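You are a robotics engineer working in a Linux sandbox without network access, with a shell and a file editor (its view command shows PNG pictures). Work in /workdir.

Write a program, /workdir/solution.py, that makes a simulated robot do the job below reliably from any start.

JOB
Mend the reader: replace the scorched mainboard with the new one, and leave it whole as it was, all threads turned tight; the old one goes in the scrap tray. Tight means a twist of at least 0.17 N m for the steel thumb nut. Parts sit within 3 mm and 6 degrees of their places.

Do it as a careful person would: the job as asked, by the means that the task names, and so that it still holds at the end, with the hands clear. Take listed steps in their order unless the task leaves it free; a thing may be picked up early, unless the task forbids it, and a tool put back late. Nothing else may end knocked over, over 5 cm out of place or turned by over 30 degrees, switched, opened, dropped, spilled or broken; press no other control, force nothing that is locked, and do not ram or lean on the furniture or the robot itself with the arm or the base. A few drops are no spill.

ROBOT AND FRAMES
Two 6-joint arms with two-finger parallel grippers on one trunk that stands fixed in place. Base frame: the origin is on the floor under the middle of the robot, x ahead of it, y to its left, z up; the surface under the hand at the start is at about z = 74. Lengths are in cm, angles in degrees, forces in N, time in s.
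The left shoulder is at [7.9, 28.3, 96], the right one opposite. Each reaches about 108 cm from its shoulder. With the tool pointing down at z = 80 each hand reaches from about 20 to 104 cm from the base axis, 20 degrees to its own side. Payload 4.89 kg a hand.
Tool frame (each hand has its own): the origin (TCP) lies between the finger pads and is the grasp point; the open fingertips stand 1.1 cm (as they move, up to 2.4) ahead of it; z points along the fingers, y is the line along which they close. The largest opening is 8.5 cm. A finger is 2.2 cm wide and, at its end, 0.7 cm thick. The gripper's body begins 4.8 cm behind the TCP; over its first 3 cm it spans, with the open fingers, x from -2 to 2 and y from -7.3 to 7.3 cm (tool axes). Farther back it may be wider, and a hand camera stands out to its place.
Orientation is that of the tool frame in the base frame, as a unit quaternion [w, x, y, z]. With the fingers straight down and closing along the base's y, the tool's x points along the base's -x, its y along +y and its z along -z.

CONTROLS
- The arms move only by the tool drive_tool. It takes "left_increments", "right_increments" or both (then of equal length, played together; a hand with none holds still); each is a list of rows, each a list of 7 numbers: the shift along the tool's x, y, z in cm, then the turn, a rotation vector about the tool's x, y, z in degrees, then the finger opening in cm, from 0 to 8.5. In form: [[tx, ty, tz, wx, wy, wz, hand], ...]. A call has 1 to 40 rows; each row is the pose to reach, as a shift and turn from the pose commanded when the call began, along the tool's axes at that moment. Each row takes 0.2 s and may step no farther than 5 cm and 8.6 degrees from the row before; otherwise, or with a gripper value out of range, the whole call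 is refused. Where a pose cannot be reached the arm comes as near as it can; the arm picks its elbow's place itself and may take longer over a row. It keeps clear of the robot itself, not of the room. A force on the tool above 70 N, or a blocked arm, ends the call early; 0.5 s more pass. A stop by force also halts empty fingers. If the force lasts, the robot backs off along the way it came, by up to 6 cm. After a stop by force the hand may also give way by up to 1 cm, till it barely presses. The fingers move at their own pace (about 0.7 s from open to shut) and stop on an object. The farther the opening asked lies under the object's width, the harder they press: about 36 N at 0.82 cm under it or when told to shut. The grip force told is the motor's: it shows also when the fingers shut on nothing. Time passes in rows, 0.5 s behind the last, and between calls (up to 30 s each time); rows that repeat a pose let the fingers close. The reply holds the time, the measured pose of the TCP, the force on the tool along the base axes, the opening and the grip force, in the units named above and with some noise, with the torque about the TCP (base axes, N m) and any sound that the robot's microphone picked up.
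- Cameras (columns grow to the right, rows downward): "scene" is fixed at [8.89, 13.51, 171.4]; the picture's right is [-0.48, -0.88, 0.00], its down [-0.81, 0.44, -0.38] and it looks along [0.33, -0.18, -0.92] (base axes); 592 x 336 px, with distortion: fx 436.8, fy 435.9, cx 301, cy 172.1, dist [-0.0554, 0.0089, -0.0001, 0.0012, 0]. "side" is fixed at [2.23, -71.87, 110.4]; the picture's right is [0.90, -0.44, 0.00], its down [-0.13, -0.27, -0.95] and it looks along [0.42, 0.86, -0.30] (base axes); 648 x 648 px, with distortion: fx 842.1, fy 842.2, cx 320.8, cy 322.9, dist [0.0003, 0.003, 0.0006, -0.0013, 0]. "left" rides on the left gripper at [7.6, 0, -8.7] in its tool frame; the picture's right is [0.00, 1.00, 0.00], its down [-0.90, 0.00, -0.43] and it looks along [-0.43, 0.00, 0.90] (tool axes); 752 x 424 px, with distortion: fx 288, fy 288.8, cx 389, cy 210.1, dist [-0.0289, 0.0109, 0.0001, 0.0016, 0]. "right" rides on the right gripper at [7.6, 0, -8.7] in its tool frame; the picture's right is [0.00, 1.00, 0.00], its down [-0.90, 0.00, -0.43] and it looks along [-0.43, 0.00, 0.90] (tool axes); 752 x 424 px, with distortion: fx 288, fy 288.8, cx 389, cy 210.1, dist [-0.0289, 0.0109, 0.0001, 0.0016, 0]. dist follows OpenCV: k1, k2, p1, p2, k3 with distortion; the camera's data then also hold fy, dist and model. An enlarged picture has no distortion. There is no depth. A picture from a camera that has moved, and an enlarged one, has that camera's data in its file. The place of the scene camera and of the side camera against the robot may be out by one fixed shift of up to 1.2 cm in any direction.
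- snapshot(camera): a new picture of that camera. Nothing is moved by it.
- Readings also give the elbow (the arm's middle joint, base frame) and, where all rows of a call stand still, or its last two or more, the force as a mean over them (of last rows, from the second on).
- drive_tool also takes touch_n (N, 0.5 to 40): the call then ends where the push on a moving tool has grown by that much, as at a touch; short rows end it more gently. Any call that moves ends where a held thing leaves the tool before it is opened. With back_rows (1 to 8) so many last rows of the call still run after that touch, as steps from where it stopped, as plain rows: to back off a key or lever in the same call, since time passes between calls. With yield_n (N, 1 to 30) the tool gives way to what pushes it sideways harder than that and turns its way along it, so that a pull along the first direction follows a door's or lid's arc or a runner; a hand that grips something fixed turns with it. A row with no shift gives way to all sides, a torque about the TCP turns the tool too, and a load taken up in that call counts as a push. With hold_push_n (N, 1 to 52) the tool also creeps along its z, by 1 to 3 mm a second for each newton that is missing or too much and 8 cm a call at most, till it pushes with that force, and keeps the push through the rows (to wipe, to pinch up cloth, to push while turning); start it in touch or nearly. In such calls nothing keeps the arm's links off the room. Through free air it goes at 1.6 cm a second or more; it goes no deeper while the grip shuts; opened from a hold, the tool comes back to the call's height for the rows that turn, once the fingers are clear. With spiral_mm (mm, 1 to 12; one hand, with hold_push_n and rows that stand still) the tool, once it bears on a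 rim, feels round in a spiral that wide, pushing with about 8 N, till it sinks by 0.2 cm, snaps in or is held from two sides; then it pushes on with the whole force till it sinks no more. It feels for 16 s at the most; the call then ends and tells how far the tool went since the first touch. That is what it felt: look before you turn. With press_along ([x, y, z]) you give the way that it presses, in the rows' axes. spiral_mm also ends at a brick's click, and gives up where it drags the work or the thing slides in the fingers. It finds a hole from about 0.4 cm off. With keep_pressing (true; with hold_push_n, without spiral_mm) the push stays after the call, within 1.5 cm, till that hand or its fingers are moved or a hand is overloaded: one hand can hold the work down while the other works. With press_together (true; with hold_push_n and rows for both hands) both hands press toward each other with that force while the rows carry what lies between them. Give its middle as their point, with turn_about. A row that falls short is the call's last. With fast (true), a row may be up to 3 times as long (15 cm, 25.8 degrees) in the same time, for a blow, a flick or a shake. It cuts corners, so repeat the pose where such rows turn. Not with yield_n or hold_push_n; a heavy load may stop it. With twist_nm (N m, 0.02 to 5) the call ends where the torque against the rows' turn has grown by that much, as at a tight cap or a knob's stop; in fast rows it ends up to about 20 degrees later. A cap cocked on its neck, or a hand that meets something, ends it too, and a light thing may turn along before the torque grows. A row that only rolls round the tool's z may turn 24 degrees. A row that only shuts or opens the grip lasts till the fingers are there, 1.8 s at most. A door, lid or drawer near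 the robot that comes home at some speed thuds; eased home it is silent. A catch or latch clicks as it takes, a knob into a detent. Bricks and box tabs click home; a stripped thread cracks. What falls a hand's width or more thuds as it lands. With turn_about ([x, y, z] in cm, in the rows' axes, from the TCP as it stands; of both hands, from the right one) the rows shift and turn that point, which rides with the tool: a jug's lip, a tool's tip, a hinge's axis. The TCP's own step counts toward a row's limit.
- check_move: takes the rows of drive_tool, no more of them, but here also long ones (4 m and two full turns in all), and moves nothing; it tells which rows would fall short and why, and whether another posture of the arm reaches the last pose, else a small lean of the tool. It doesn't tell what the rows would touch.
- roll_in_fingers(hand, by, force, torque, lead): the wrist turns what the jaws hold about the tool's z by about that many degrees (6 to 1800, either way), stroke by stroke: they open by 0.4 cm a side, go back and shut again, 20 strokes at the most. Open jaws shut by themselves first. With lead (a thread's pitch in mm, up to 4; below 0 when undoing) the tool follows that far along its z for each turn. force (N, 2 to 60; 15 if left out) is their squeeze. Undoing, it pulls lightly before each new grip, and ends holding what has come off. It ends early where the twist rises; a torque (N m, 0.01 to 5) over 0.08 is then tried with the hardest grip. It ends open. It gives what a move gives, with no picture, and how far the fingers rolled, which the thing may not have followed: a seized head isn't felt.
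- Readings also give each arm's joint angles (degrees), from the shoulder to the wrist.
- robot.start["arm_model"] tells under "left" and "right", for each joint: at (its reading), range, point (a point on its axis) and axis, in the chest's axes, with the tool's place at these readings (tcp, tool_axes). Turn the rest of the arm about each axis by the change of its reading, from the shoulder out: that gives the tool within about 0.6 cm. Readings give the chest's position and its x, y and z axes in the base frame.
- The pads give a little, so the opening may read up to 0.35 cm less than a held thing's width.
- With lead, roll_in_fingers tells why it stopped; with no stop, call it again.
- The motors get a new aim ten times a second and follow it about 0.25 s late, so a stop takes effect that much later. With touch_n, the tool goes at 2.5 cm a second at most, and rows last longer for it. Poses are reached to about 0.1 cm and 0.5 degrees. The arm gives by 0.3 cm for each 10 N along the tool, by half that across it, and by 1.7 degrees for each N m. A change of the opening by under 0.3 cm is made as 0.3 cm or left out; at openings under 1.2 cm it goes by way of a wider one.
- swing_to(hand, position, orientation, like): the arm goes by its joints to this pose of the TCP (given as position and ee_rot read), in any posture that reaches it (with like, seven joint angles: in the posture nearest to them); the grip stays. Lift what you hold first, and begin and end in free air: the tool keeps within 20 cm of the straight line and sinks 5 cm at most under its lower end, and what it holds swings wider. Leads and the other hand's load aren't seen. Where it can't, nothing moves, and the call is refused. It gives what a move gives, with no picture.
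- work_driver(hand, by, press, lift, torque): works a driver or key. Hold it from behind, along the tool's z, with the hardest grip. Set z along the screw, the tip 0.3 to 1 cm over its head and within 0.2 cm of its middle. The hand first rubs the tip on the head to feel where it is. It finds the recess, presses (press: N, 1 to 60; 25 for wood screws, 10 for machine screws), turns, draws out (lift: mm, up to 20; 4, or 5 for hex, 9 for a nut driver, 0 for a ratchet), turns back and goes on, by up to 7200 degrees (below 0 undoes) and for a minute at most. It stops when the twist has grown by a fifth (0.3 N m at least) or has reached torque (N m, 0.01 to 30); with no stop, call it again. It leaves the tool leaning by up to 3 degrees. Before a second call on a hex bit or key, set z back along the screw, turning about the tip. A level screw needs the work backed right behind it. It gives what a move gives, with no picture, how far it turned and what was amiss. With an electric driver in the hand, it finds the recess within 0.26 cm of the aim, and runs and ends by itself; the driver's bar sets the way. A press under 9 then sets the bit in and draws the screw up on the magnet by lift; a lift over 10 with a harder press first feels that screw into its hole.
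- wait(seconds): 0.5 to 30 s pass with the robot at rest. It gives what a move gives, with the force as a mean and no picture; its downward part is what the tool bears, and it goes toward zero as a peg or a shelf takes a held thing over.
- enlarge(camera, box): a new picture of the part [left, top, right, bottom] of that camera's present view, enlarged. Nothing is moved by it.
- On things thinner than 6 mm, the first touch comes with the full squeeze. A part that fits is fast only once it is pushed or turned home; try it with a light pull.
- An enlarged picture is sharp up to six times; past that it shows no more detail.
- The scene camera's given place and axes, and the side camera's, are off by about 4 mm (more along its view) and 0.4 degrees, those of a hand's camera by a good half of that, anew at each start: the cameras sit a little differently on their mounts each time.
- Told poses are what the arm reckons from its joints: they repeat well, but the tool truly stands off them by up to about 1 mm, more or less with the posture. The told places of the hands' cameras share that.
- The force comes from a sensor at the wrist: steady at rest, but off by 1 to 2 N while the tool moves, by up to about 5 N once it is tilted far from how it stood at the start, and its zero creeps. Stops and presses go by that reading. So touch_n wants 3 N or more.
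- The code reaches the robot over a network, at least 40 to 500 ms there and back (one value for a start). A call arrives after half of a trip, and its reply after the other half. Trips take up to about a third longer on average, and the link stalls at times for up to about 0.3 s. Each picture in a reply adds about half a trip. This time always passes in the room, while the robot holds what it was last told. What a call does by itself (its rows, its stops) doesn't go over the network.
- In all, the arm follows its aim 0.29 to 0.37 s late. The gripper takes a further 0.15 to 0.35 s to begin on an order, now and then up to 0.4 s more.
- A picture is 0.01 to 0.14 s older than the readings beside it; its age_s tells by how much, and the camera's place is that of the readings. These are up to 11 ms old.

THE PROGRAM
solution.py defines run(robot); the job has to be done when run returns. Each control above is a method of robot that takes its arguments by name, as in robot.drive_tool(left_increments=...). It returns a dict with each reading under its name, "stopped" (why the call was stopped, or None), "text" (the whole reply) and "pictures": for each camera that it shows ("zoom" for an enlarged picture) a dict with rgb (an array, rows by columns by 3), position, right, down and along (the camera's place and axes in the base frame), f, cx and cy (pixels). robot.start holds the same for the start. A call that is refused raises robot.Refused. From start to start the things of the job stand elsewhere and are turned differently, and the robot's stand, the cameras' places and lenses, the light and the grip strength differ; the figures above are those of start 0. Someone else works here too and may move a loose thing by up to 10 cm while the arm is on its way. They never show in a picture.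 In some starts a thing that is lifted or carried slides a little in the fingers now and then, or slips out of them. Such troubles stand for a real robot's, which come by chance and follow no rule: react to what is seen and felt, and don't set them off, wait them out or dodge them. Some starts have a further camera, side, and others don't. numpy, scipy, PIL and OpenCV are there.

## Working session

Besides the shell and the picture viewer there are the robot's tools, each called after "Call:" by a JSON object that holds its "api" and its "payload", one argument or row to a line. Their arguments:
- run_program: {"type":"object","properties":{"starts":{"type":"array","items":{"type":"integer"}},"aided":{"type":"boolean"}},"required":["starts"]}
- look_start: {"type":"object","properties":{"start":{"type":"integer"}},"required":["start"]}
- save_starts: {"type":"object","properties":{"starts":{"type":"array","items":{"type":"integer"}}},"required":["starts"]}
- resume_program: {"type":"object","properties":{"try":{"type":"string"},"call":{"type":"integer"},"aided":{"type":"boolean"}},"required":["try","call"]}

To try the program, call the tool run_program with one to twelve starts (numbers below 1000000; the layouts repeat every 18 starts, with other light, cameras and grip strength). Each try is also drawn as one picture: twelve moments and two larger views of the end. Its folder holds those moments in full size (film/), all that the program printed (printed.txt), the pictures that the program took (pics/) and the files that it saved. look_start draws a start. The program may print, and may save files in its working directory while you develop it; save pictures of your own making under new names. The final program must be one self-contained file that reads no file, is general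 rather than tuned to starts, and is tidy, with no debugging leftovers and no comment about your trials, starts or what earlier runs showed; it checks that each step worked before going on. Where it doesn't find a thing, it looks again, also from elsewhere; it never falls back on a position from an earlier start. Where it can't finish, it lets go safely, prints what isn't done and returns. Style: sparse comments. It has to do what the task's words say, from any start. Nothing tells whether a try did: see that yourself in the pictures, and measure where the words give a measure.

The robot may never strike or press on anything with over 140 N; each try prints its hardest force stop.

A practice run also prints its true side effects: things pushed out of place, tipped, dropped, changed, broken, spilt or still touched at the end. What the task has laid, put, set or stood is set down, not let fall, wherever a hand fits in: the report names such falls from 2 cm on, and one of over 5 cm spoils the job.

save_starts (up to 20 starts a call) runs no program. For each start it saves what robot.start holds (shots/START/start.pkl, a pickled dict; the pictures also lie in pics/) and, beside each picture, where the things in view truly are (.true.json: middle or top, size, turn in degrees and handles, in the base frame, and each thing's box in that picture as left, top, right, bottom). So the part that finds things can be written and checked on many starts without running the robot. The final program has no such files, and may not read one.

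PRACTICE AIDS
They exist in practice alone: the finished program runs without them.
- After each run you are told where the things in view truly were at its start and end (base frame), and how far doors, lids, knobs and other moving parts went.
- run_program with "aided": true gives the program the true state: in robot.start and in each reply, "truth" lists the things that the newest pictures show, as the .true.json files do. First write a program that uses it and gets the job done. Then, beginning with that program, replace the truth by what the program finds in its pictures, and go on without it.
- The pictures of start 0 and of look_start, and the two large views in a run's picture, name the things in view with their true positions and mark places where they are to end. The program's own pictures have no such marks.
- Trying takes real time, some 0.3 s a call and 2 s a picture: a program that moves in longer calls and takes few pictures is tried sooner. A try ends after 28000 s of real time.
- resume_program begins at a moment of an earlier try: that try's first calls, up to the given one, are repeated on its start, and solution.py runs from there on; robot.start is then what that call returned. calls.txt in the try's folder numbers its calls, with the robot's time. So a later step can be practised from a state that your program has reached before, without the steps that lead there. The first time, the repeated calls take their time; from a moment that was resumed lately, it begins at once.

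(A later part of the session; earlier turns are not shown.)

View /workdir/m_scene.png

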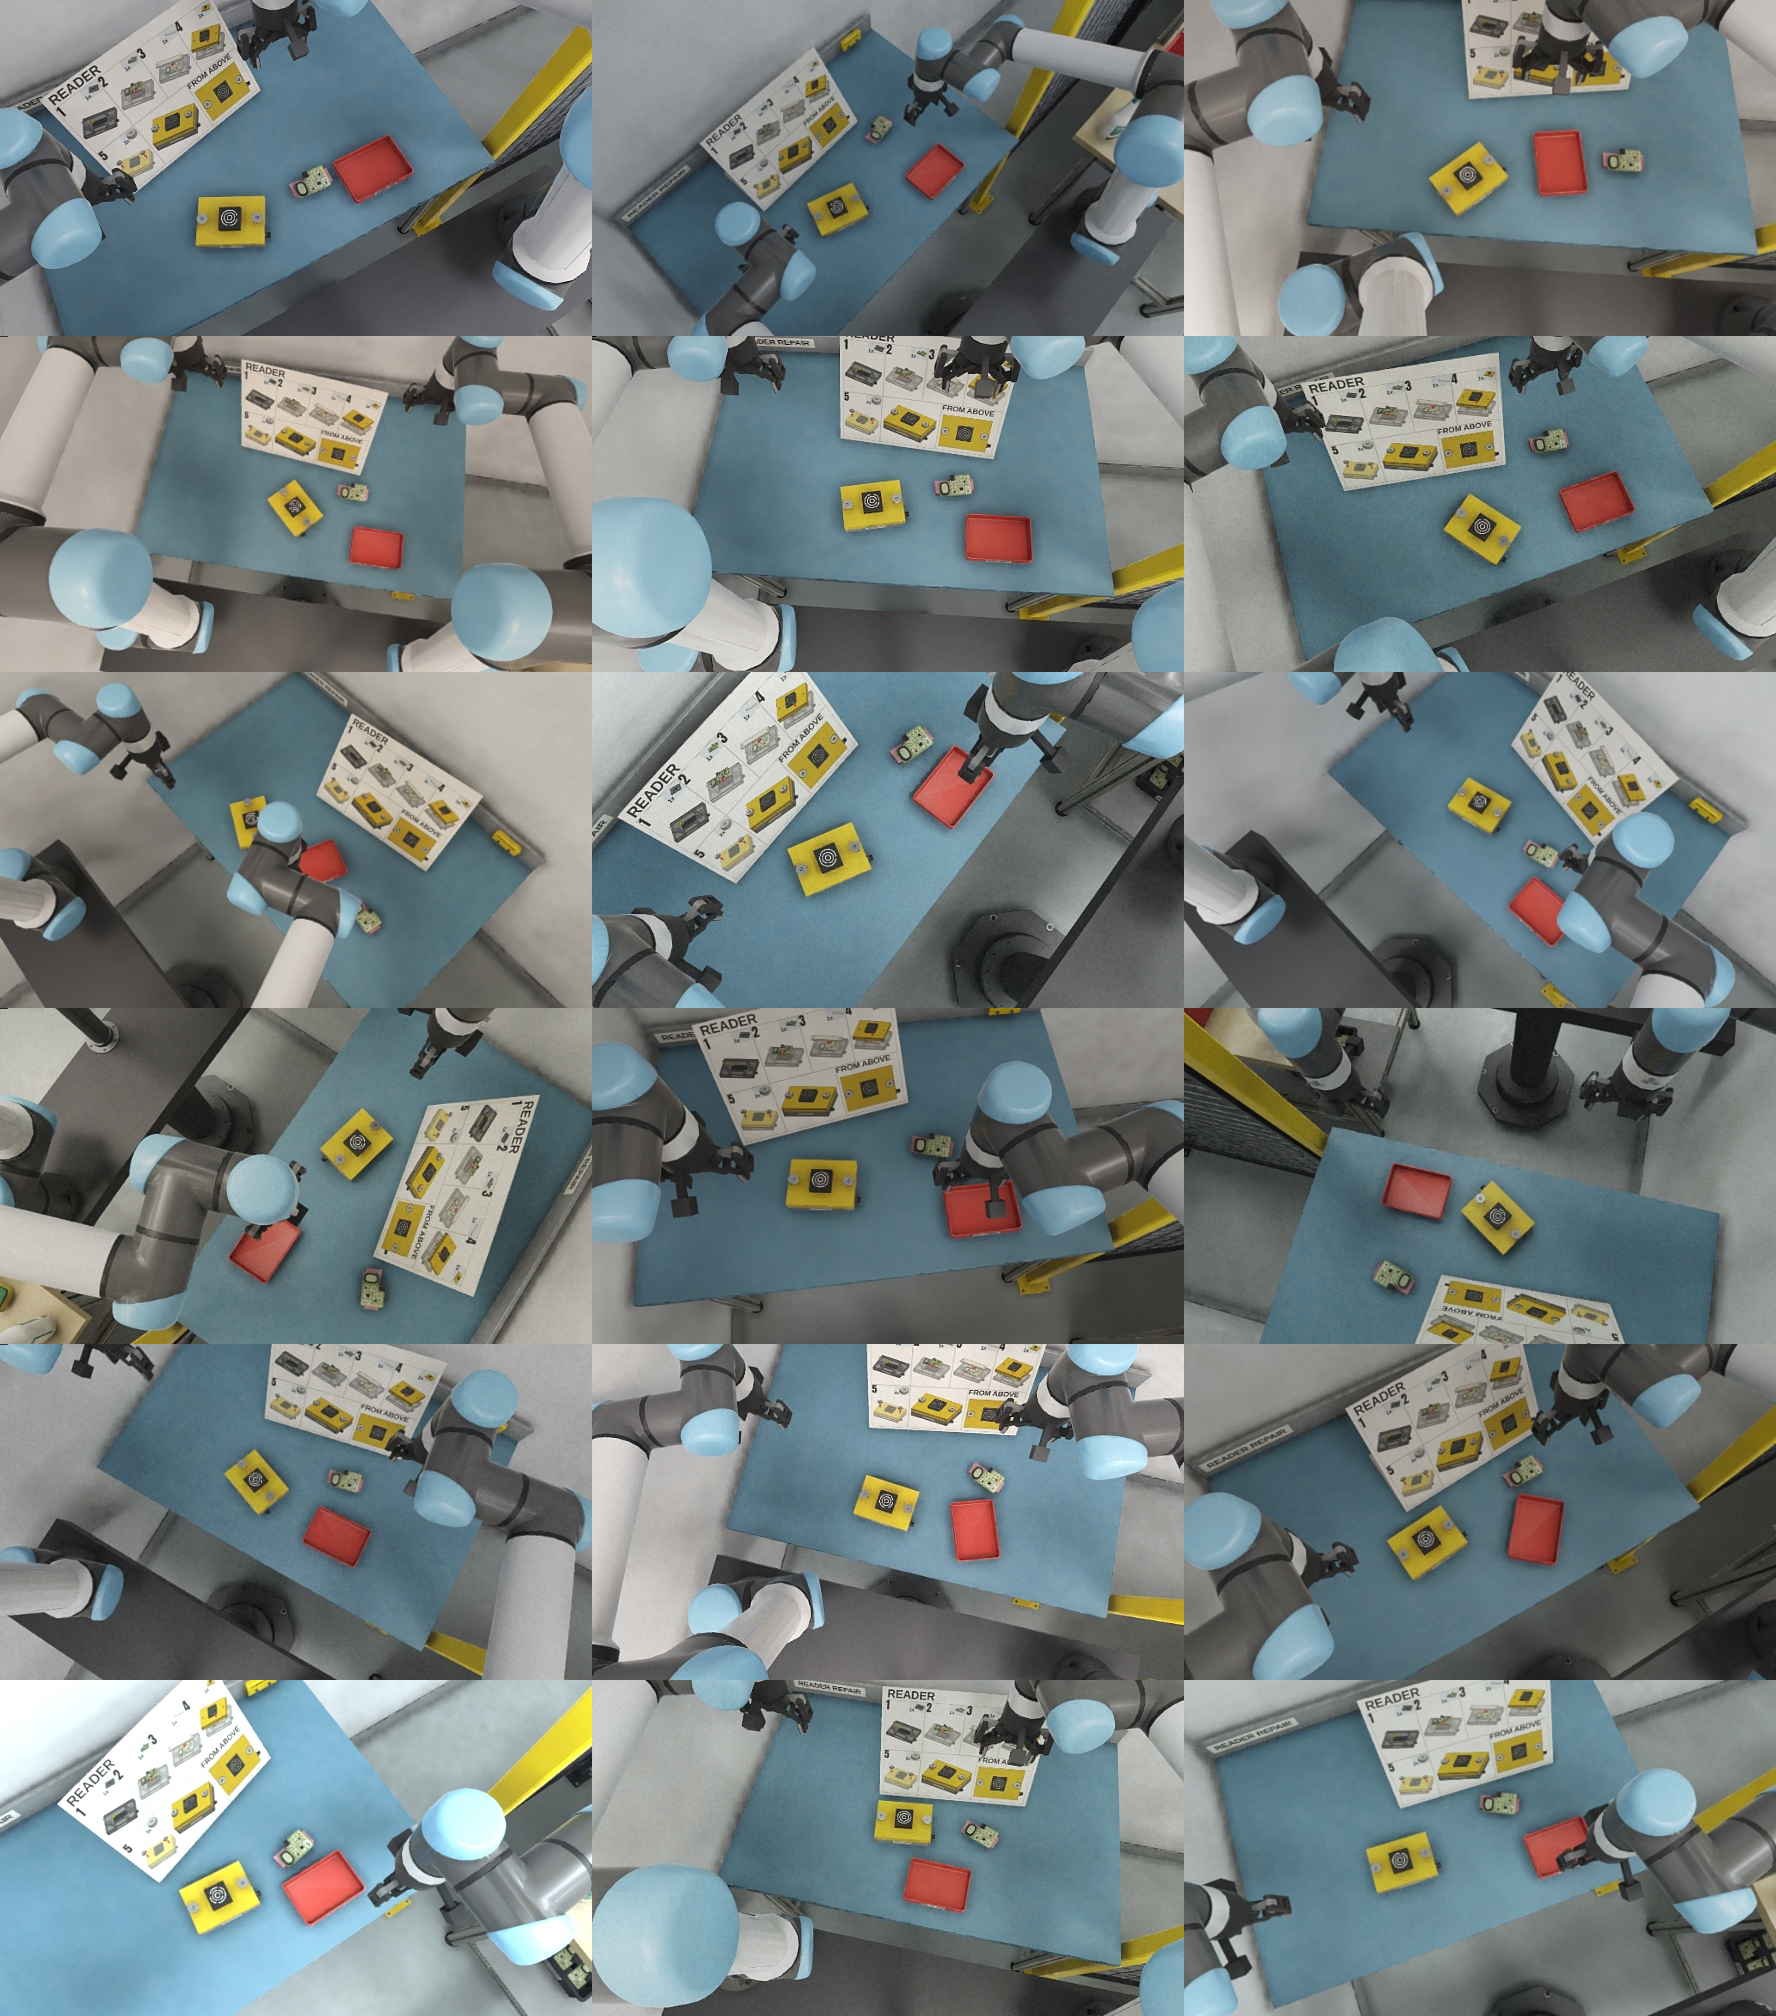

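```bash
cd /workdir; cat > summ.py <<'EOF'
import json,glob,pickle
for s in range(11,18):
    d=pickle.load(open(f'shots/{s}/start.pkl','rb'))
    th={}
    for f in glob.glob(f'shots/{s}/pics/*.true.json'):
        for t in json.load(open(f))['things']:
            t=dict(t); t.pop('box',None)
            th[json.dumps(t)]=t
    print('==',s, list(d['pictures']), d['left_position'], d['right_position'], d['pictures']['scene']['position'])
    for t in sorted(th.values(),key=lambda t:t['name']):
        if t['name'] in('leaflet','mainboard','reader housing','scrap tray') and 'centre' in t: print('   ',t['name'],t.get('centre'),t.get('yaw'),end=';')
        elif 'size' not in t: print(t)
    print()
EOF
python3 summ.py
cat > solution.py <<'EOF'
def run(robot):
    print(robot.start.get('truth'))
    r=robot.enlarge(camera='side',box=[400,130,648,290]); print(r['text'])
    r=robot.enlarge(camera='side',box=[400,140,520,260])
    r=robot.enlarge(camera='side',box=[500,150,620,270])
    r=robot.enlarge(camera='side',box=[350,220,630,410])
    r=robot.enlarge(camera='side',box=[230,310,430,470])
    print({k:v for k,v in r['pictures']['zoom'].items() if k!='rgb'}, r['pictures']['zoom']['rgb'].shape, r.keys())
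    r=robot.enlarge(camera='left',box=[100,0,320,190])
    print({k:v for k,v in r['pictures']['zoom'].items() if k!='rgb'}, r['pictures']['zoom']['rgb'].shape)
    print([m for m in dir(robot) if not m.startswith('_')])
EOF
```

```text
== 11 ['scene', 'right', 'left', 'side'] [57.85, 18.2, 106.15] [66.46, -30.44, 101.1] [ 90.82   1.63 169.99]
    mainboard [98.6, -20.1, 75.9] -16.0;    reader housing [77.8, 0.9, 76.7] -123.0;    scrap tray [76.0, -20.3, 75.3] -90.0;{'name': 'spray bottle trigger', 'centre': [44.2, -64.6, 102.5], 'handles': [[44.5, -63.9, 102.0]], 'moves': 'turns', 'axis': [-0.94, 0.34, 0.0], 'pivot': [44.1, -65.0, 104.8], 'now': -0.0, 'shut_open': [0.0, 20.0]}

== 12 ['scene', 'right', 'left', 'side'] [56.39, 43.61, 104.37] [65.26, -20.3, 104.56] [ 34.92 -10.44 172.07]
    leaflet [84.5, 2.9, 87.3] -79.0;    mainboard [65.4, -8.4, 75.9] 12.0;    reader housing [52.0, 12.4, 76.7] -111.0;    scrap tray [49.7, -13.9, 75.3] 92.0;
== 13 ['scene', 'right', 'left', 'side'] [47.26, 44.13, 100.97] [55.17, -9.87, 104.93] [ 21.45  10.1  172.62]
    leaflet [74.2, 7.0, 87.3] -80.0;    mainboard [54.0, -9.4, 75.9] -24.0;    reader housing [40.1, 15.2, 76.7] -95.0;    scrap tray [38.6, -9.0, 75.3] 18.0;
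== 14 ['scene', 'right', 'left', 'side'] [55.87, 33.65, 105.4] [62.44, -17.37, 101.19] [ 32.58  17.19 170.98]
    leaflet [84.6, -3.7, 87.3] -84.0;    mainboard [68.1, -14.2, 75.9] 2.0;    reader housing [62.9, 14.6, 76.7] -83.0;    scrap tray [53.5, -9.0, 75.3] -40.0;
== 15 ['scene', 'right', 'left', 'side'] [63.59, 20.4, 104.46] [65.54, -27.67, 103.12] [ 62.43  -4.78 172.35]
    mainboard [87.8, -19.6, 75.9] 10.0;    reader housing [86.9, 0.3, 76.7] -95.0;    scrap tray [76.0, -20.3, 75.3] -90.0;
== 16 ['scene', 'right', 'left', 'side'] [51.84, 38.58, 107.55] [55.45, -8.31, 105.35] [  4.51   4.11 169.39]
    leaflet [70.5, 0.6, 87.3] -84.0;    mainboard [51.5, -9.6, 75.9] -22.0;    reader housing [50.1, 10.9, 76.7] -83.0;    scrap tray [34.5, -0.4, 75.3] -91.0;
== 17 ['scene', 'right', 'left', 'side'] [62.96, 41.46, 102.87] [53.31, -17.35, 103.77] [ 45.62   5.85 173.57]
    mainboard [77.3, -10.2, 75.9] -26.0;    reader housing [70.8, 17.2, 76.7] -93.0;    scrap tray [61.0, -20.3, 75.3] -90.0;
```

Call:
{"api": "run_program", "payload": {
  "starts": [0],
  "aided": true
}}

```text
start 0: the program ran to its end; ended at 2 s after 6 calls; force stops 0; side effects: none; picture: runs/002_start0/film.png
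truly, at the start (base frame, cm): reader housing middle [39.4, 14.5, 76.7], turned -117.0 degrees; mainboard middle [40.0, -5.5, 75.9], turned -3.0 degrees; yellow cover middle [39.7, 15.1, 77.8], turned -117.0 degrees; steel thumb nut middle [42.5, 20.6, 78.8], turned -117.0 degrees; steel thumb nut middle [37.0, 9.7, 78.8], turned -117.0 degrees; scrap tray top [36.0, -20.3, 74.4], turned -90.0 degrees; spare rest middle [40.0, -5.5, 74.7], turned -93.0 degrees; leaflet middle [72.7, 16.3, 87.3], turned -74.0 degrees; scrap tray middle [36.0, -20.3, 75.3], turned -90.0 degrees
truly, at the end (base frame, cm): reader housing middle [39.4, 14.5, 76.7], turned -117.0 degrees; mainboard middle [40.0, -5.5, 75.9], turned -3.0 degrees; yellow cover middle [39.7, 15.1, 77.8], turned -117.0 degrees; steel thumb nut middle [42.5, 20.6, 78.8], turned -117.0 degrees; steel thumb nut middle [37.0, 9.7, 78.8], turned -117.0 degrees; scrap tray top [36.0, -20.3, 74.4], turned -90.0 degrees; spare rest middle [40.0, -5.5, 74.7], turned -93.0 degrees; leaflet middle [72.7, 16.3, 87.3], turned -74.0 degrees; scrap tray middle [36.0, -20.3, 75.3], turned -90.0 degrees
[{'name': 'reader housing', 'centre': [39.4, 14.5, 76.7], 'size': [16.3, 11.0, 5.4], 'yaw': -117.0, 'tilt': 0, 'foot_top_z': [74.0, 79.4]}, {'name': 'mainboard', 'centre': [40.0, -5.5, 75.9], 'size': [5.6, 8.4, 1.0], 'yaw': -3.0, 'tilt': 0, 'foot_top_z': [75.4, 76.4]}, {'name': 'yellow cover', 'centre': [39.7, 15.1, 77.8], 'size': [15.0, 11.0, 3.6], 'yaw': -117.0, 'tilt': 0, 'foot_top_z': [76.0, 79.6]}, {'name': 'steel thumb nut', 'centre': [42.5, 20.6, 78.8], 'size': [2.4, 2.4, 1.5], 'yaw': -117.0, 'tilt': 0, 'foot_top_z': [78.0, 79.5]}, {'name': 'steel thumb nut', 'centre': [37.0, 9.7, 78.8], 'size': [2.4, 2.4, 1.5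], 'yaw': -117.0, 'tilt': 0, 'foot_top_z': [78.0, 79.5]}, {'name': 'scrap tray', 'top': [36.0, -20.3, 74.4], 'size': [14.8, 10.4], 'yaw': -90.0}, {'name': 'spare rest', 'centre': [40.0, -5.5, 74.7], 'size': [10.0, 3.6, 1.4], 'yaw': -93.0, 'tilt': 0, 'foot_top_z': [74.0, 75.4]}, {'name': 'leaflet', 'centre': [72.7, 16.3, 87.3], 'size': [42.0, 19.3, 26.5], 'yaw': -74.0, 'tilt': 0, 'foot_top_z': [74.0, 100.5]}, {'name': 'scrap tray', 'centre': [36.0, -20.3, 75.3], 'size': [16.0, 11.5, 2.6], 'yaw': -90.0, 'tilt': 0, 'foot_top_z': [74.0, 76.6]}]
2.61 times; it has an f, cx and cy of its own
{'position': array([  2.23, -71.87, 110.4 ]), 'right': array([ 0.9004, -0.4351,  0.    ]), 'down': array([-0.1304, -0.2699, -0.954 ]), 'along': array([ 0.4151,  0.859 , -0.2997]), 'f': 2727.4, 'cx': 293.9, 'cy': 106.7, 'age_s': 0.053} (648, 648, 3) dict_keys(['stopped', 'text', '3.24 times; it has an f, cx and cy of its own', 'truth', 'pictures'])
{'position': array([ 37.13,  33.73, 108.36]), 'right': array([6.e-04, 1.e+00, 6.e-04]), 'down': array([ 9.021e-01, -8.000e-04,  4.315e-01]), 'along': array([ 4.315e-01,  3.000e-04, -9.021e-01]), 'f': 623.8, 'cx': 771.7, 'cy': 464.0, 'age_s': 0.024} (421, 752, 3)
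['Refused', 'start']
```

```bash
cd /workdir; ls -R runs/002_start0 | head -40; cat runs/002_start0/calls.txt; python3 -c "
from PIL import Image
import glob
fs=sorted(glob.glob('runs/002_start0/pics/*zoom*.png'))
W=Image.new('RGB',(648*2,648*2))
for i,f in enumerate(fs[1:5]): W.paste(Image.open(f),((i%2)*648,(i//2)*648))
W.save('m.png')
"
```

```text
runs/002_start0:
calls.txt
film
film.png
pics
printed.txt
solution.py

runs/002_start0/film:
00_0s.png
01_0s.png
02_0s.png
03_0s.png
04_0s.png
05_0s.png
06_2s.png
07_2s.png
08_2s.png
09_2s.png
10_2s.png
11_2s.png

runs/002_start0/pics:
000_left.json
000_left.png
000_right.json
000_right.png
000_scene.json
000_scene.png
000_side.json
000_side.png
001_zoom.json
001_zoom.png
002_zoom.json
002_zoom.png
003_zoom.json
003_zoom.png
004_zoom.json
004_zoom.png
005_zoom.json
1 0.2 s enlarge
2 0.5 s enlarge
3 0.9 s enlarge
4 1.2 s enlarge
5 1.8 s enlarge
6 2.1 s enlarge
```

View /workdir/m.png

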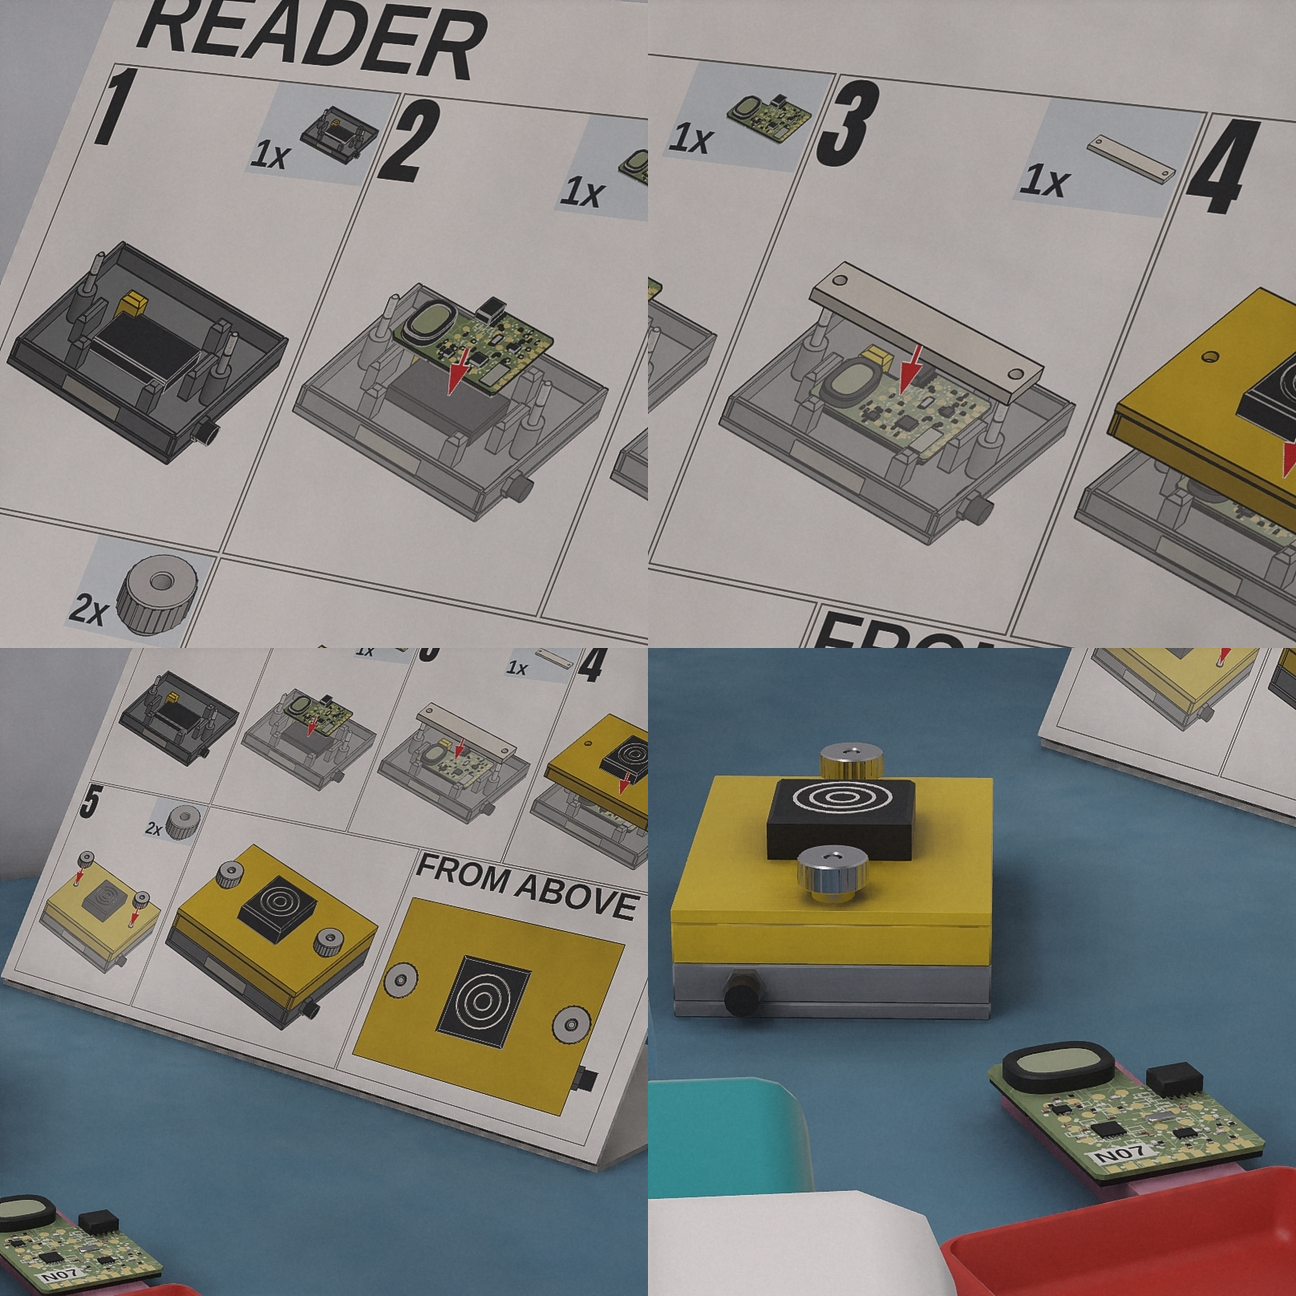

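```bash
mkdir -p /workdir/dev; cd /workdir; cat > dev/lib0.py <<'EOF'
import numpy as np, cv2, pickle
from scipy.spatial.transform import Rotation as Rot

def down(yaw):
    return Rot.from_euler('z', yaw, degrees=True).as_matrix() @ np.diag([-1., 1., -1.])

class Arm:
    def __init__(s, robot, name):
        s.robot, s.name = robot, name
        s.take(robot.start)
        s.grip = min(8.5, s.gap)
    def take(s, r):
        n = s.name
        s.r = r
        if n + '_position' in r:
            s.p = np.array(r[n + '_position'], float)
            q = r[n + '_ee_rot']
            s.R = Rot.from_quat([q[1], q[2], q[3], q[0]]).as_matrix()
            s.gap = r[n + '_finger_gap']; s.F = np.array(r[n + '_force']); s.T = np.array(r[n + '_torque'])
        return r
    def rows(s, p, R, grip, step, turn=8):
        d = s.R.T @ (np.array(p, float) - s.p)
        w = Rot.from_matrix(s.R.T @ R).as_rotvec(degrees=True)
        n = max(1, int(np.ceil(max(np.linalg.norm(d) / step, np.linalg.norm(w) / turn))))
        return [[*map(float, d * k / n), *map(float, w * k / n), float(grip)] for k in range(1, n + 1)]
    def drive(s, rows, **kw):
        return s.take(s.robot.drive_tool(**{s.name + '_increments': rows}, **kw))
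    def go(s, p, R=None, grip=None, step=4, **kw):
        if R is None: R = s.R
        if grip is not None: s.grip = grip
        r = s.drive(s.rows(p, R, s.grip, step), **kw)
        s.log('go')
        return r
    def set(s, g):
        s.grip = g
        r = s.drive([[0, 0, 0, 0, 0, 0, g]]); s.log('grip'); return r
    def log(s, tag):
        r = s.r
        yaw = np.degrees(np.arctan2(-s.R[0, 1], s.R[1, 1]))
        extra = [l for l in r['text'].split('\n') if not l.startswith(('left_', 'right_', 'chest', 'clock'))]
        print(tag, r.get('clock'), s.p, 'yaw %.1f' % yaw, 'gap', s.gap, 'gf', r.get(s.name + '_grasp_force'), 'F', s.F, 'T', s.T, r['stopped'], extra)
    def snap(s):
        return s.robot.snapshot(camera=s.name)
def th(r, name):
    return [t for t in r['truth'] if t['name'] == name and 'centre' in t]
def show(r, *names):
    for t in r.get('truth', []):
        if not names or any(n in t['name'] for n in names): print('   T', t)
EOF
cat > dev/e1.py <<'EOF'
def run(robot):
    A = Arm(robot, 'left')
    nuts = th(robot.start, 'steel thumb nut')
    yaw = th(robot.start, 'yellow cover')[0]['yaw'] + 90
    c = np.array(th(robot.start, 'yellow cover')[0]['centre'])
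    r = A.go([c[0], c[1], 92], down(yaw)); print(r['text'], list(r['pictures']))
    r = A.snap(); print(r['text'], r.keys())
    n = np.array(nuts[0]['centre'])
    A.go([n[0], n[1], 84], down(yaw + 90), grip=4.0)
    A.snap()
    A.go([n[0], n[1], 80.4], down(yaw + 90), step=1, touch_n=5)
    A.snap()
    r = A.set(2.2)
    A.snap()
    robot.enlarge(camera='side', box=[230, 270, 350, 410])
    r = A.take(robot.roll_in_fingers(hand='left', by=-1800, force=30, torque=0.6, lead=-1.0)); print(r['text'])
    r = A.snap(); show(r, 'nut', 'housing', 'cover')
    robot.enlarge(camera='side', box=[230, 270, 350, 410])
EOF
cat dev/lib0.py dev/e1.py > solution.py
```

```text
(no output)
```

Call:
{"api": "run_program", "payload": {
  "starts": [0],
  "aided": true
}}

```text
start 0: the program ran to its end; ended at 74 s after 12 calls; force stops 0; side effects: none; picture: runs/003_start0/film.png
truly, at the start (base frame, cm): reader housing middle [39.4, 14.5, 76.7], turned -117.0 degrees; mainboard middle [40.0, -5.5, 75.9], turned -3.0 degrees; yellow cover middle [39.7, 15.1, 77.8], turned -117.0 degrees; steel thumb nut middle [42.5, 20.6, 78.8], turned -117.0 degrees; steel thumb nut middle [37.0, 9.7, 78.8], turned -117.0 degrees; scrap tray top [36.0, -20.3, 74.4], turned -90.0 degrees; spare rest middle [40.0, -5.5, 74.7], turned -93.0 degrees; leaflet middle [72.7, 16.3, 87.3], turned -74.0 degrees; scrap tray middle [36.0, -20.3, 75.3], turned -90.0 degrees
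truly, at the end (base frame, cm): reader housing middle [39.4, 14.6, 76.7], turned -116.0 degrees; mainboard middle [40.0, -5.5, 75.9], turned -3.0 degrees; yellow cover middle [39.7, 15.1, 77.8], turned -116.0 degrees; steel thumb nut middle [42.4, 20.6, 79.0], turned -37.0 degrees; steel thumb nut middle [37.0, 9.7, 78.8], turned -116.0 degrees; scrap tray top [36.0, -20.3, 74.4], turned -90.0 degrees; spare rest middle [40.0, -5.5, 74.7], turned -93.0 degrees; leaflet middle [72.7, 16.3, 87.3], turned -74.0 degrees; scrap tray middle [36.0, -20.3, 75.3], turned -90.0 degrees
finger_gap: 8.53
left_grasp_force: 0.1
left_joint angles: [20.6, -1.7, 0.0, 126.4, 124.6, 90.0, -6.3]
left_elbow: [4.5, 41.8, 138.51]
right_position: [55.63, -6.68, 105.59]
right_ee_rot: [0.0, 0.0, 1.0, 0.0]
right_force: [0.1, -0.5, -0.4]
right_torque: [0.08, 0.02, 0.0]
right_finger_gap: 8.53
right_grasp_force: 0.1
right_joint angles: [22.7, 14.9, 0.0, 85.8, 100.7, 90.0, 22.8]
right_elbow: [15.8, -37.09, 137.08]
left joints allow a turn about the tool's z of: [160.0, -180.0]
chest position: [0.01, -0.0, 95.99]
chest axes: [[1.0, 0.0, 0.0], [0.0, 1.0, 0.0], [0.0, 0.0, 1.0]] []
taken dict_keys(['stopped', 'text', 'taken', 'truth', 'pictures'])
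go 5.6 [42.6  20.68 84.03] yaw 62.9 gap 4.05 gf 0.0 F [ 0.8 -0.1  0.2] T [0.01 0.11 0.01] None ["left joints allow a turn about the tool's z of: [250.0, -100.0]"]
go 8.2 [42.47 20.6  80.46] yaw 62.9 gap 4.05 gf 0.1 F [ 0.2 -0.3  0.5] T [0.04 0.04 0.02] None ["left joints allow a turn about the tool's z of: [250.0, -100.0]"]
grip 10.3 [42.51 20.59 80.51] yaw 62.9 gap 2.39 gf 21.5 F [0.4 0.3 3.9] T [-0.01  0.15  0.05] None ["left joints allow a turn about the tool's z of: [250.0, -100.0]"]
clock: 73.6
left_position: [42.47, 20.58, 80.82]
left_ee_rot: [0.0, 0.948, -0.319, -0.005]
left_force: [0.4, -0.4, 0.7]
left_mean force: [0.43, -0.66, 0.77]
left_torque: [0.06, 0.07, -0.01]
left_finger_gap: 3.56
left_grasp_force: 0.0
left_joint angles: [12.0, 11.5, 0.0, 134.6, 145.6, 90.1, 154.8]
left_elbow: [14.21, 39.59, 137.59]
right_position: [55.63, -6.68, 105.6]
right_ee_rot: [0.0, 0.0, 1.0, 0.0]
right_force: [-0.5, -0.1, -0.1]
right_mean force: [-0.68, 0.09, -0.08]
right_torque: [0.02, -0.08, -0.01]
right_finger_gap: 8.53
right_grasp_force: 0.0
right_joint angles: [22.7, 14.9, 0.0, 85.8, 100.7, 90.0, 22.8]
right_elbow: [15.8, -37.09, 137.08]
chest position: [0.01, -0.0, 95.99]
chest axes: [[1.0, 0.0, 0.0], [0.0, 1.0, 0.0], [0.0, 0.0, 1.0]]
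fingers rolled: -800.0
strokes: 5
   T {'name': 'reader housing', 'centre': [39.4, 14.6, 76.7], 'size': [16.3, 11.0, 5.4], 'yaw': -116.0, 'tilt': 0, 'foot_top_z': [74.0, 79.4]}
   T {'name': 'yellow cover', 'centre': [39.7, 15.1, 77.8], 'size': [15.0, 11.0, 3.6], 'yaw': -116.0, 'tilt': 0, 'foot_top_z': [76.0, 79.6]}
   T {'name': 'steel thumb nut', 'centre': [42.4, 20.6, 79.0], 'size': [2.4, 2.4, 1.5], 'yaw': -37.0, 'tilt': 0, 'foot_top_z': [78.2, 79.7]}
   T {'name': 'steel thumb nut', 'centre': [37.0, 9.7, 78.8], 'size': [2.4, 2.4, 1.5], 'yaw': -116.0, 'tilt': 0, 'foot_top_z': [78.0, 79.5]}
```

```bash
cd /workdir; cat > mont.py <<'EOF'
import sys,glob
from PIL import Image
def mont(fs,out='m.png',cols=2,scale=1.0):
    ims=[Image.open(f).convert('RGB') for f in fs]
    ims=[i.resize((int(i.width*scale),int(i.height*scale)),Image.LANCZOS) for i in ims]
    rows=[ims[i:i+cols] for i in range(0,len(ims),cols)]
    W=max(sum(i.width for i in r) for r in rows); H=sum(max(i.height for i in r) for r in rows)
    M=Image.new('RGB',(W,H)); y=0
    for r in rows:
        x=0
        for i in r: M.paste(i,(x,y)); x+=i.width
        y+=max(i.height for i in r)
    M.save(out)
if __name__=='__main__':
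    mont(sys.argv[3:],cols=int(sys.argv[1]),scale=float(sys.argv[2]))
EOF
ls runs/003_start0/pics/*.png; cat runs/003_start0/calls.txt; python3 mont.py 2 0.9 $(ls runs/003_start0/pics/*left.png | tail -n +2) runs/003_start0/pics/*zoom.png
```

```text
runs/003_start0/pics/000_left.png
runs/003_start0/pics/000_right.png
runs/003_start0/pics/000_scene.png
runs/003_start0/pics/000_side.png
runs/003_start0/pics/002_left.png
runs/003_start0/pics/005_left.png
runs/003_start0/pics/007_left.png
runs/003_start0/pics/009_left.png
runs/003_start0/pics/010_zoom.png
runs/003_start0/pics/014_left.png
runs/003_start0/pics/015_zoom.png
1 2.0 s drive_tool
2 2.2 s snapshot
3 5.6 s drive_tool
4 5.8 s snapshot
5 8.2 s drive_tool
6 8.5 s snapshot
7 10.3 s drive_tool
8 10.6 s snapshot
9 10.9 s enlarge
10 73.6 s roll_in_fingers
11 73.9 s snapshot
12 74.2 s enlarge
```

View /workdir/m.png

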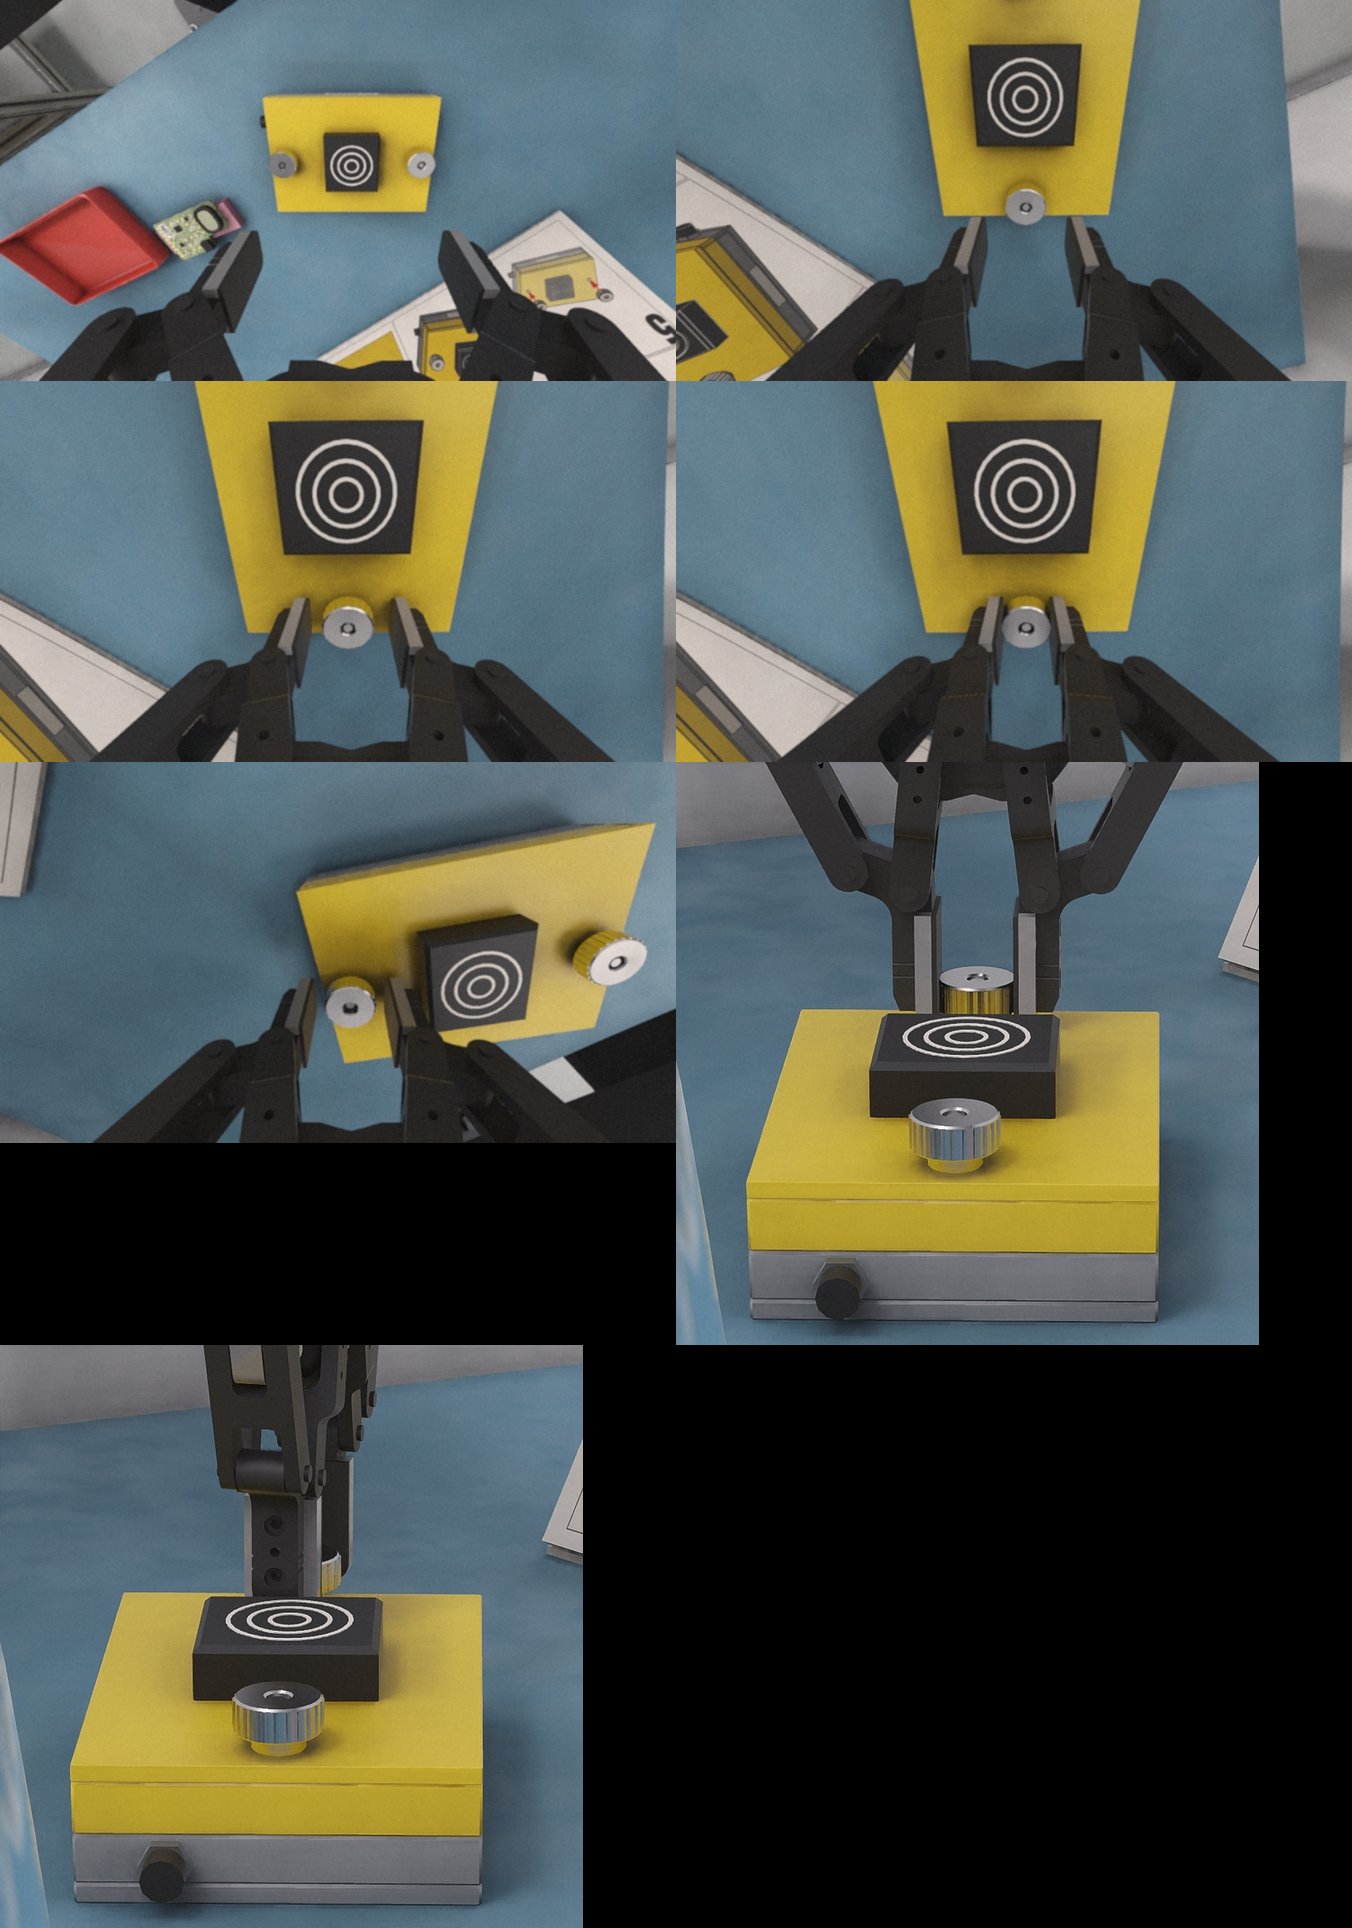

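```bash
cd /workdir; cat > dev/e2.py <<'EOF'
def run(robot):
    A = Arm(robot, 'left')
    for i in range(5):
        r = A.take(robot.roll_in_fingers(hand='left', by=-1800, force=30, lead=-1.0)); A.log('roll')
        show(r, 'nut', 'housing')
        if A.gap < 2.6: break
    r = A.snap(); show(r, 'nut', 'housing')
    A.grip = 1.8
    A.go(A.p + [0, 0, 3], step=0.5)
    r = A.snap(); show(r, 'nut', 'housing')
    robot.enlarge(camera='side', box=[230, 270, 350, 410])
EOF
cat dev/lib0.py dev/e2.py > solution.py
```

```text
(no output)
```

Call:
{"api": "resume_program", "payload": {
  "try": "runs/003_start0",
  "call": 10,
  "aided": true
}}

```text
start 0: the program ran to its end; ended at 198 s after 6 calls; force stops 0; side effects: rd nut0 is still touched; picture: runs/004_start0/film.png
truly, at the start (base frame, cm): reader housing middle [39.4, 14.5, 76.7], turned -117.0 degrees; mainboard middle [40.0, -5.5, 75.9], turned -3.0 degrees; yellow cover middle [39.7, 15.1, 77.8], turned -117.0 degrees; steel thumb nut middle [42.5, 20.6, 78.8], turned -117.0 degrees; steel thumb nut middle [37.0, 9.7, 78.8], turned -117.0 degrees; scrap tray top [36.0, -20.3, 74.4], turned -90.0 degrees; spare rest middle [40.0, -5.5, 74.7], turned -93.0 degrees; leaflet middle [72.7, 16.3, 87.3], turned -74.0 degrees; scrap tray middle [36.0, -20.3, 75.3], turned -90.0 degrees
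truly, at the end (base frame, cm): reader housing middle [39.4, 14.6, 76.7], turned -116.0 degrees; mainboard middle [40.0, -5.5, 75.9], turned -3.0 degrees; yellow cover middle [39.6, 15.2, 77.8], turned -116.0 degrees; steel thumb nut middle [42.3, 20.6, 82.9], turned -37.0 degrees; steel thumb nut middle [37.0, 9.7, 78.8], turned -116.0 degrees; scrap tray top [36.0, -20.3, 74.4], turned -90.0 degrees; spare rest middle [40.0, -5.5, 74.7], turned -93.0 degrees; leaflet middle [72.7, 16.3, 87.3], turned -74.0 degrees; scrap tray middle [36.0, -20.3, 75.3], turned -90.0 degrees
roll 135.6 [42.46 20.57 81.05] yaw 142.7 gap 3.56 gf 0.0 F [ 0.7 -0.6  1.3] T [ 0.08  0.12 -0.01] None ['fingers rolled: -720.0', 'strokes: 5']
   T {'name': 'reader housing', 'centre': [39.4, 14.5, 76.7], 'size': [16.3, 11.0, 5.4], 'yaw': -116.0, 'tilt': 0, 'foot_top_z': [74.0, 79.4]}
   T {'name': 'steel thumb nut', 'centre': [42.4, 20.6, 79.2], 'size': [2.4, 2.4, 1.5], 'yaw': -37.0, 'tilt': 0, 'foot_top_z': [78.4, 79.9]}
   T {'name': 'steel thumb nut', 'centre': [37.0, 9.7, 78.8], 'size': [2.4, 2.4, 1.5], 'yaw': -116.0, 'tilt': 0, 'foot_top_z': [78.0, 79.5]}
roll 195.2 [42.3  20.66 81.75] yaw 142.6 gap 2.39 gf 35.4 F [ 0.9 -0.4  0.4] T [ 0.05  0.13 -0.01] it has come off its thread and is still held ['fingers rolled: -720.0', 'strokes: 5', 'stopped: it has come off its thread and is still held']
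   T {'name': 'reader housing', 'centre': [39.4, 14.6, 76.7], 'size': [16.3, 11.0, 5.4], 'yaw': -116.0, 'tilt': 0, 'foot_top_z': [74.0, 79.4]}
   T {'name': 'steel thumb nut', 'centre': [42.3, 20.6, 79.9], 'size': [2.4, 2.4, 1.5], 'yaw': -37.0, 'tilt': 0, 'foot_top_z': [79.1, 80.6]}
   T {'name': 'steel thumb nut', 'centre': [37.0, 9.7, 78.8], 'size': [2.4, 2.4, 1.5], 'yaw': -116.0, 'tilt': 0, 'foot_top_z': [78.0, 79.5]}
   T {'name': 'reader housing', 'centre': [39.4, 14.6, 76.7], 'size': [16.3, 11.0, 5.4], 'yaw': -116.0, 'tilt': 0, 'foot_top_z': [74.0, 79.4]}
   T {'name': 'steel thumb nut', 'centre': [42.3, 20.6, 79.9], 'size': [2.4, 2.4, 1.5], 'yaw': -37.0, 'tilt': 0, 'foot_top_z': [79.1, 80.6]}
   T {'name': 'steel thumb nut', 'centre': [37.0, 9.7, 78.8], 'size': [2.4, 2.4, 1.5], 'yaw': -116.0, 'tilt': 0, 'foot_top_z': [78.0, 79.5]}
go 197.6 [42.28 20.66 84.74] yaw 142.6 gap 2.39 gf 22.7 F [ 0.6 -0.4  0.3] T [ 0.05  0.1  -0.02] None ["left joints allow a turn about the tool's z of: [330.0, -20.0]"]
   T {'name': 'reader housing', 'centre': [39.4, 14.6, 76.7], 'size': [16.3, 11.0, 5.4], 'yaw': -116.0, 'tilt': 0, 'foot_top_z': [74.0, 79.4]}
   T {'name': 'steel thumb nut', 'centre': [42.3, 20.6, 82.9], 'size': [2.4, 2.4, 1.5], 'yaw': -37.0, 'tilt': 0, 'foot_top_z': [82.1, 83.6]}
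   T {'name': 'steel thumb nut', 'centre': [37.0, 9.7, 78.8], 'size': [2.4, 2.4, 1.5], 'yaw': -116.0, 'tilt': 0, 'foot_top_z': [78.0, 79.5]}
```

```bash
cd /workdir; cat > dev/e3.py <<'EOF'
def roll(A, deg, dz, grip, **kw):
    n = int(np.ceil(abs(deg) / 23.5))
    rows = [[0, 0, dz * k / n, 0, 0, deg * k / n, grip] for k in range(1, n + 1)]
    A.grip = grip
    r = A.drive(rows, **kw); A.log('roll %d' % deg); return r
def run(robot):
    A = Arm(robot, 'left'); A.grip = 1.8
    A.go([42.3, 20.6, 86], down(63))
    A.snap()
    A.go([40, 30, 86], down(0))
    A.go([40, 30, 78], down(0))
    r = A.go([40, 30, 75.5], down(0), step=0.3, touch_n=4); show(r, 'nut')
    A.snap()
    r = A.set(4); show(r, 'nut')
    A.go([40, 30, 86], down(0))
    A.snap()
    n = np.array([37.0, 9.7])
    A.go([*n, 86], down(-27))
    r = A.go([*n, 80.5], down(-27)); r = A.go([*n, 80.5], down(-27))
    j7 = r['left_joint angles'][6]
    roll(A, j7 + 165, 0, 3.6)
    print(A.r['left_joint angles'])
    for i in range(9):
        A.set(0)
        if i == 0:
            for k in range(4):
                r = roll(A, -5, 0, 0); show(r, 'housing')
            r = roll(A, -280, -0.08, 0)
        else:
            r = roll(A, -300, -0.083, 0)
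        print(A.r['left_joint angles'])
        r = A.snap(); show(r, 'nut', 'housing')
        z = A.p[2]
        r = A.go(A.p + [0, 0, 0.5], step=0.1, touch_n=3)
        if not r['stopped']:
            break
        A.go([A.p[0], A.p[1], z])
        A.set(3.6)
        roll(A, 300, 0, 3.6)
EOF
cat dev/lib0.py dev/e3.py > solution.py; cat runs/004_start0/calls.txt
```

```text
1 2.0 s drive_tool
2 2.2 s snapshot
3 5.6 s drive_tool
4 5.8 s snapshot
5 8.2 s drive_tool
6 8.5 s snapshot
7 10.3 s drive_tool
8 10.6 s snapshot
9 10.9 s enlarge
10 73.6 s roll_in_fingers
11 135.6 s roll_in_fingers
12 195.2 s roll_in_fingers
13 195.5 s snapshot
14 197.6 s drive_tool
15 197.9 s snapshot
16 198.2 s enlarge
```

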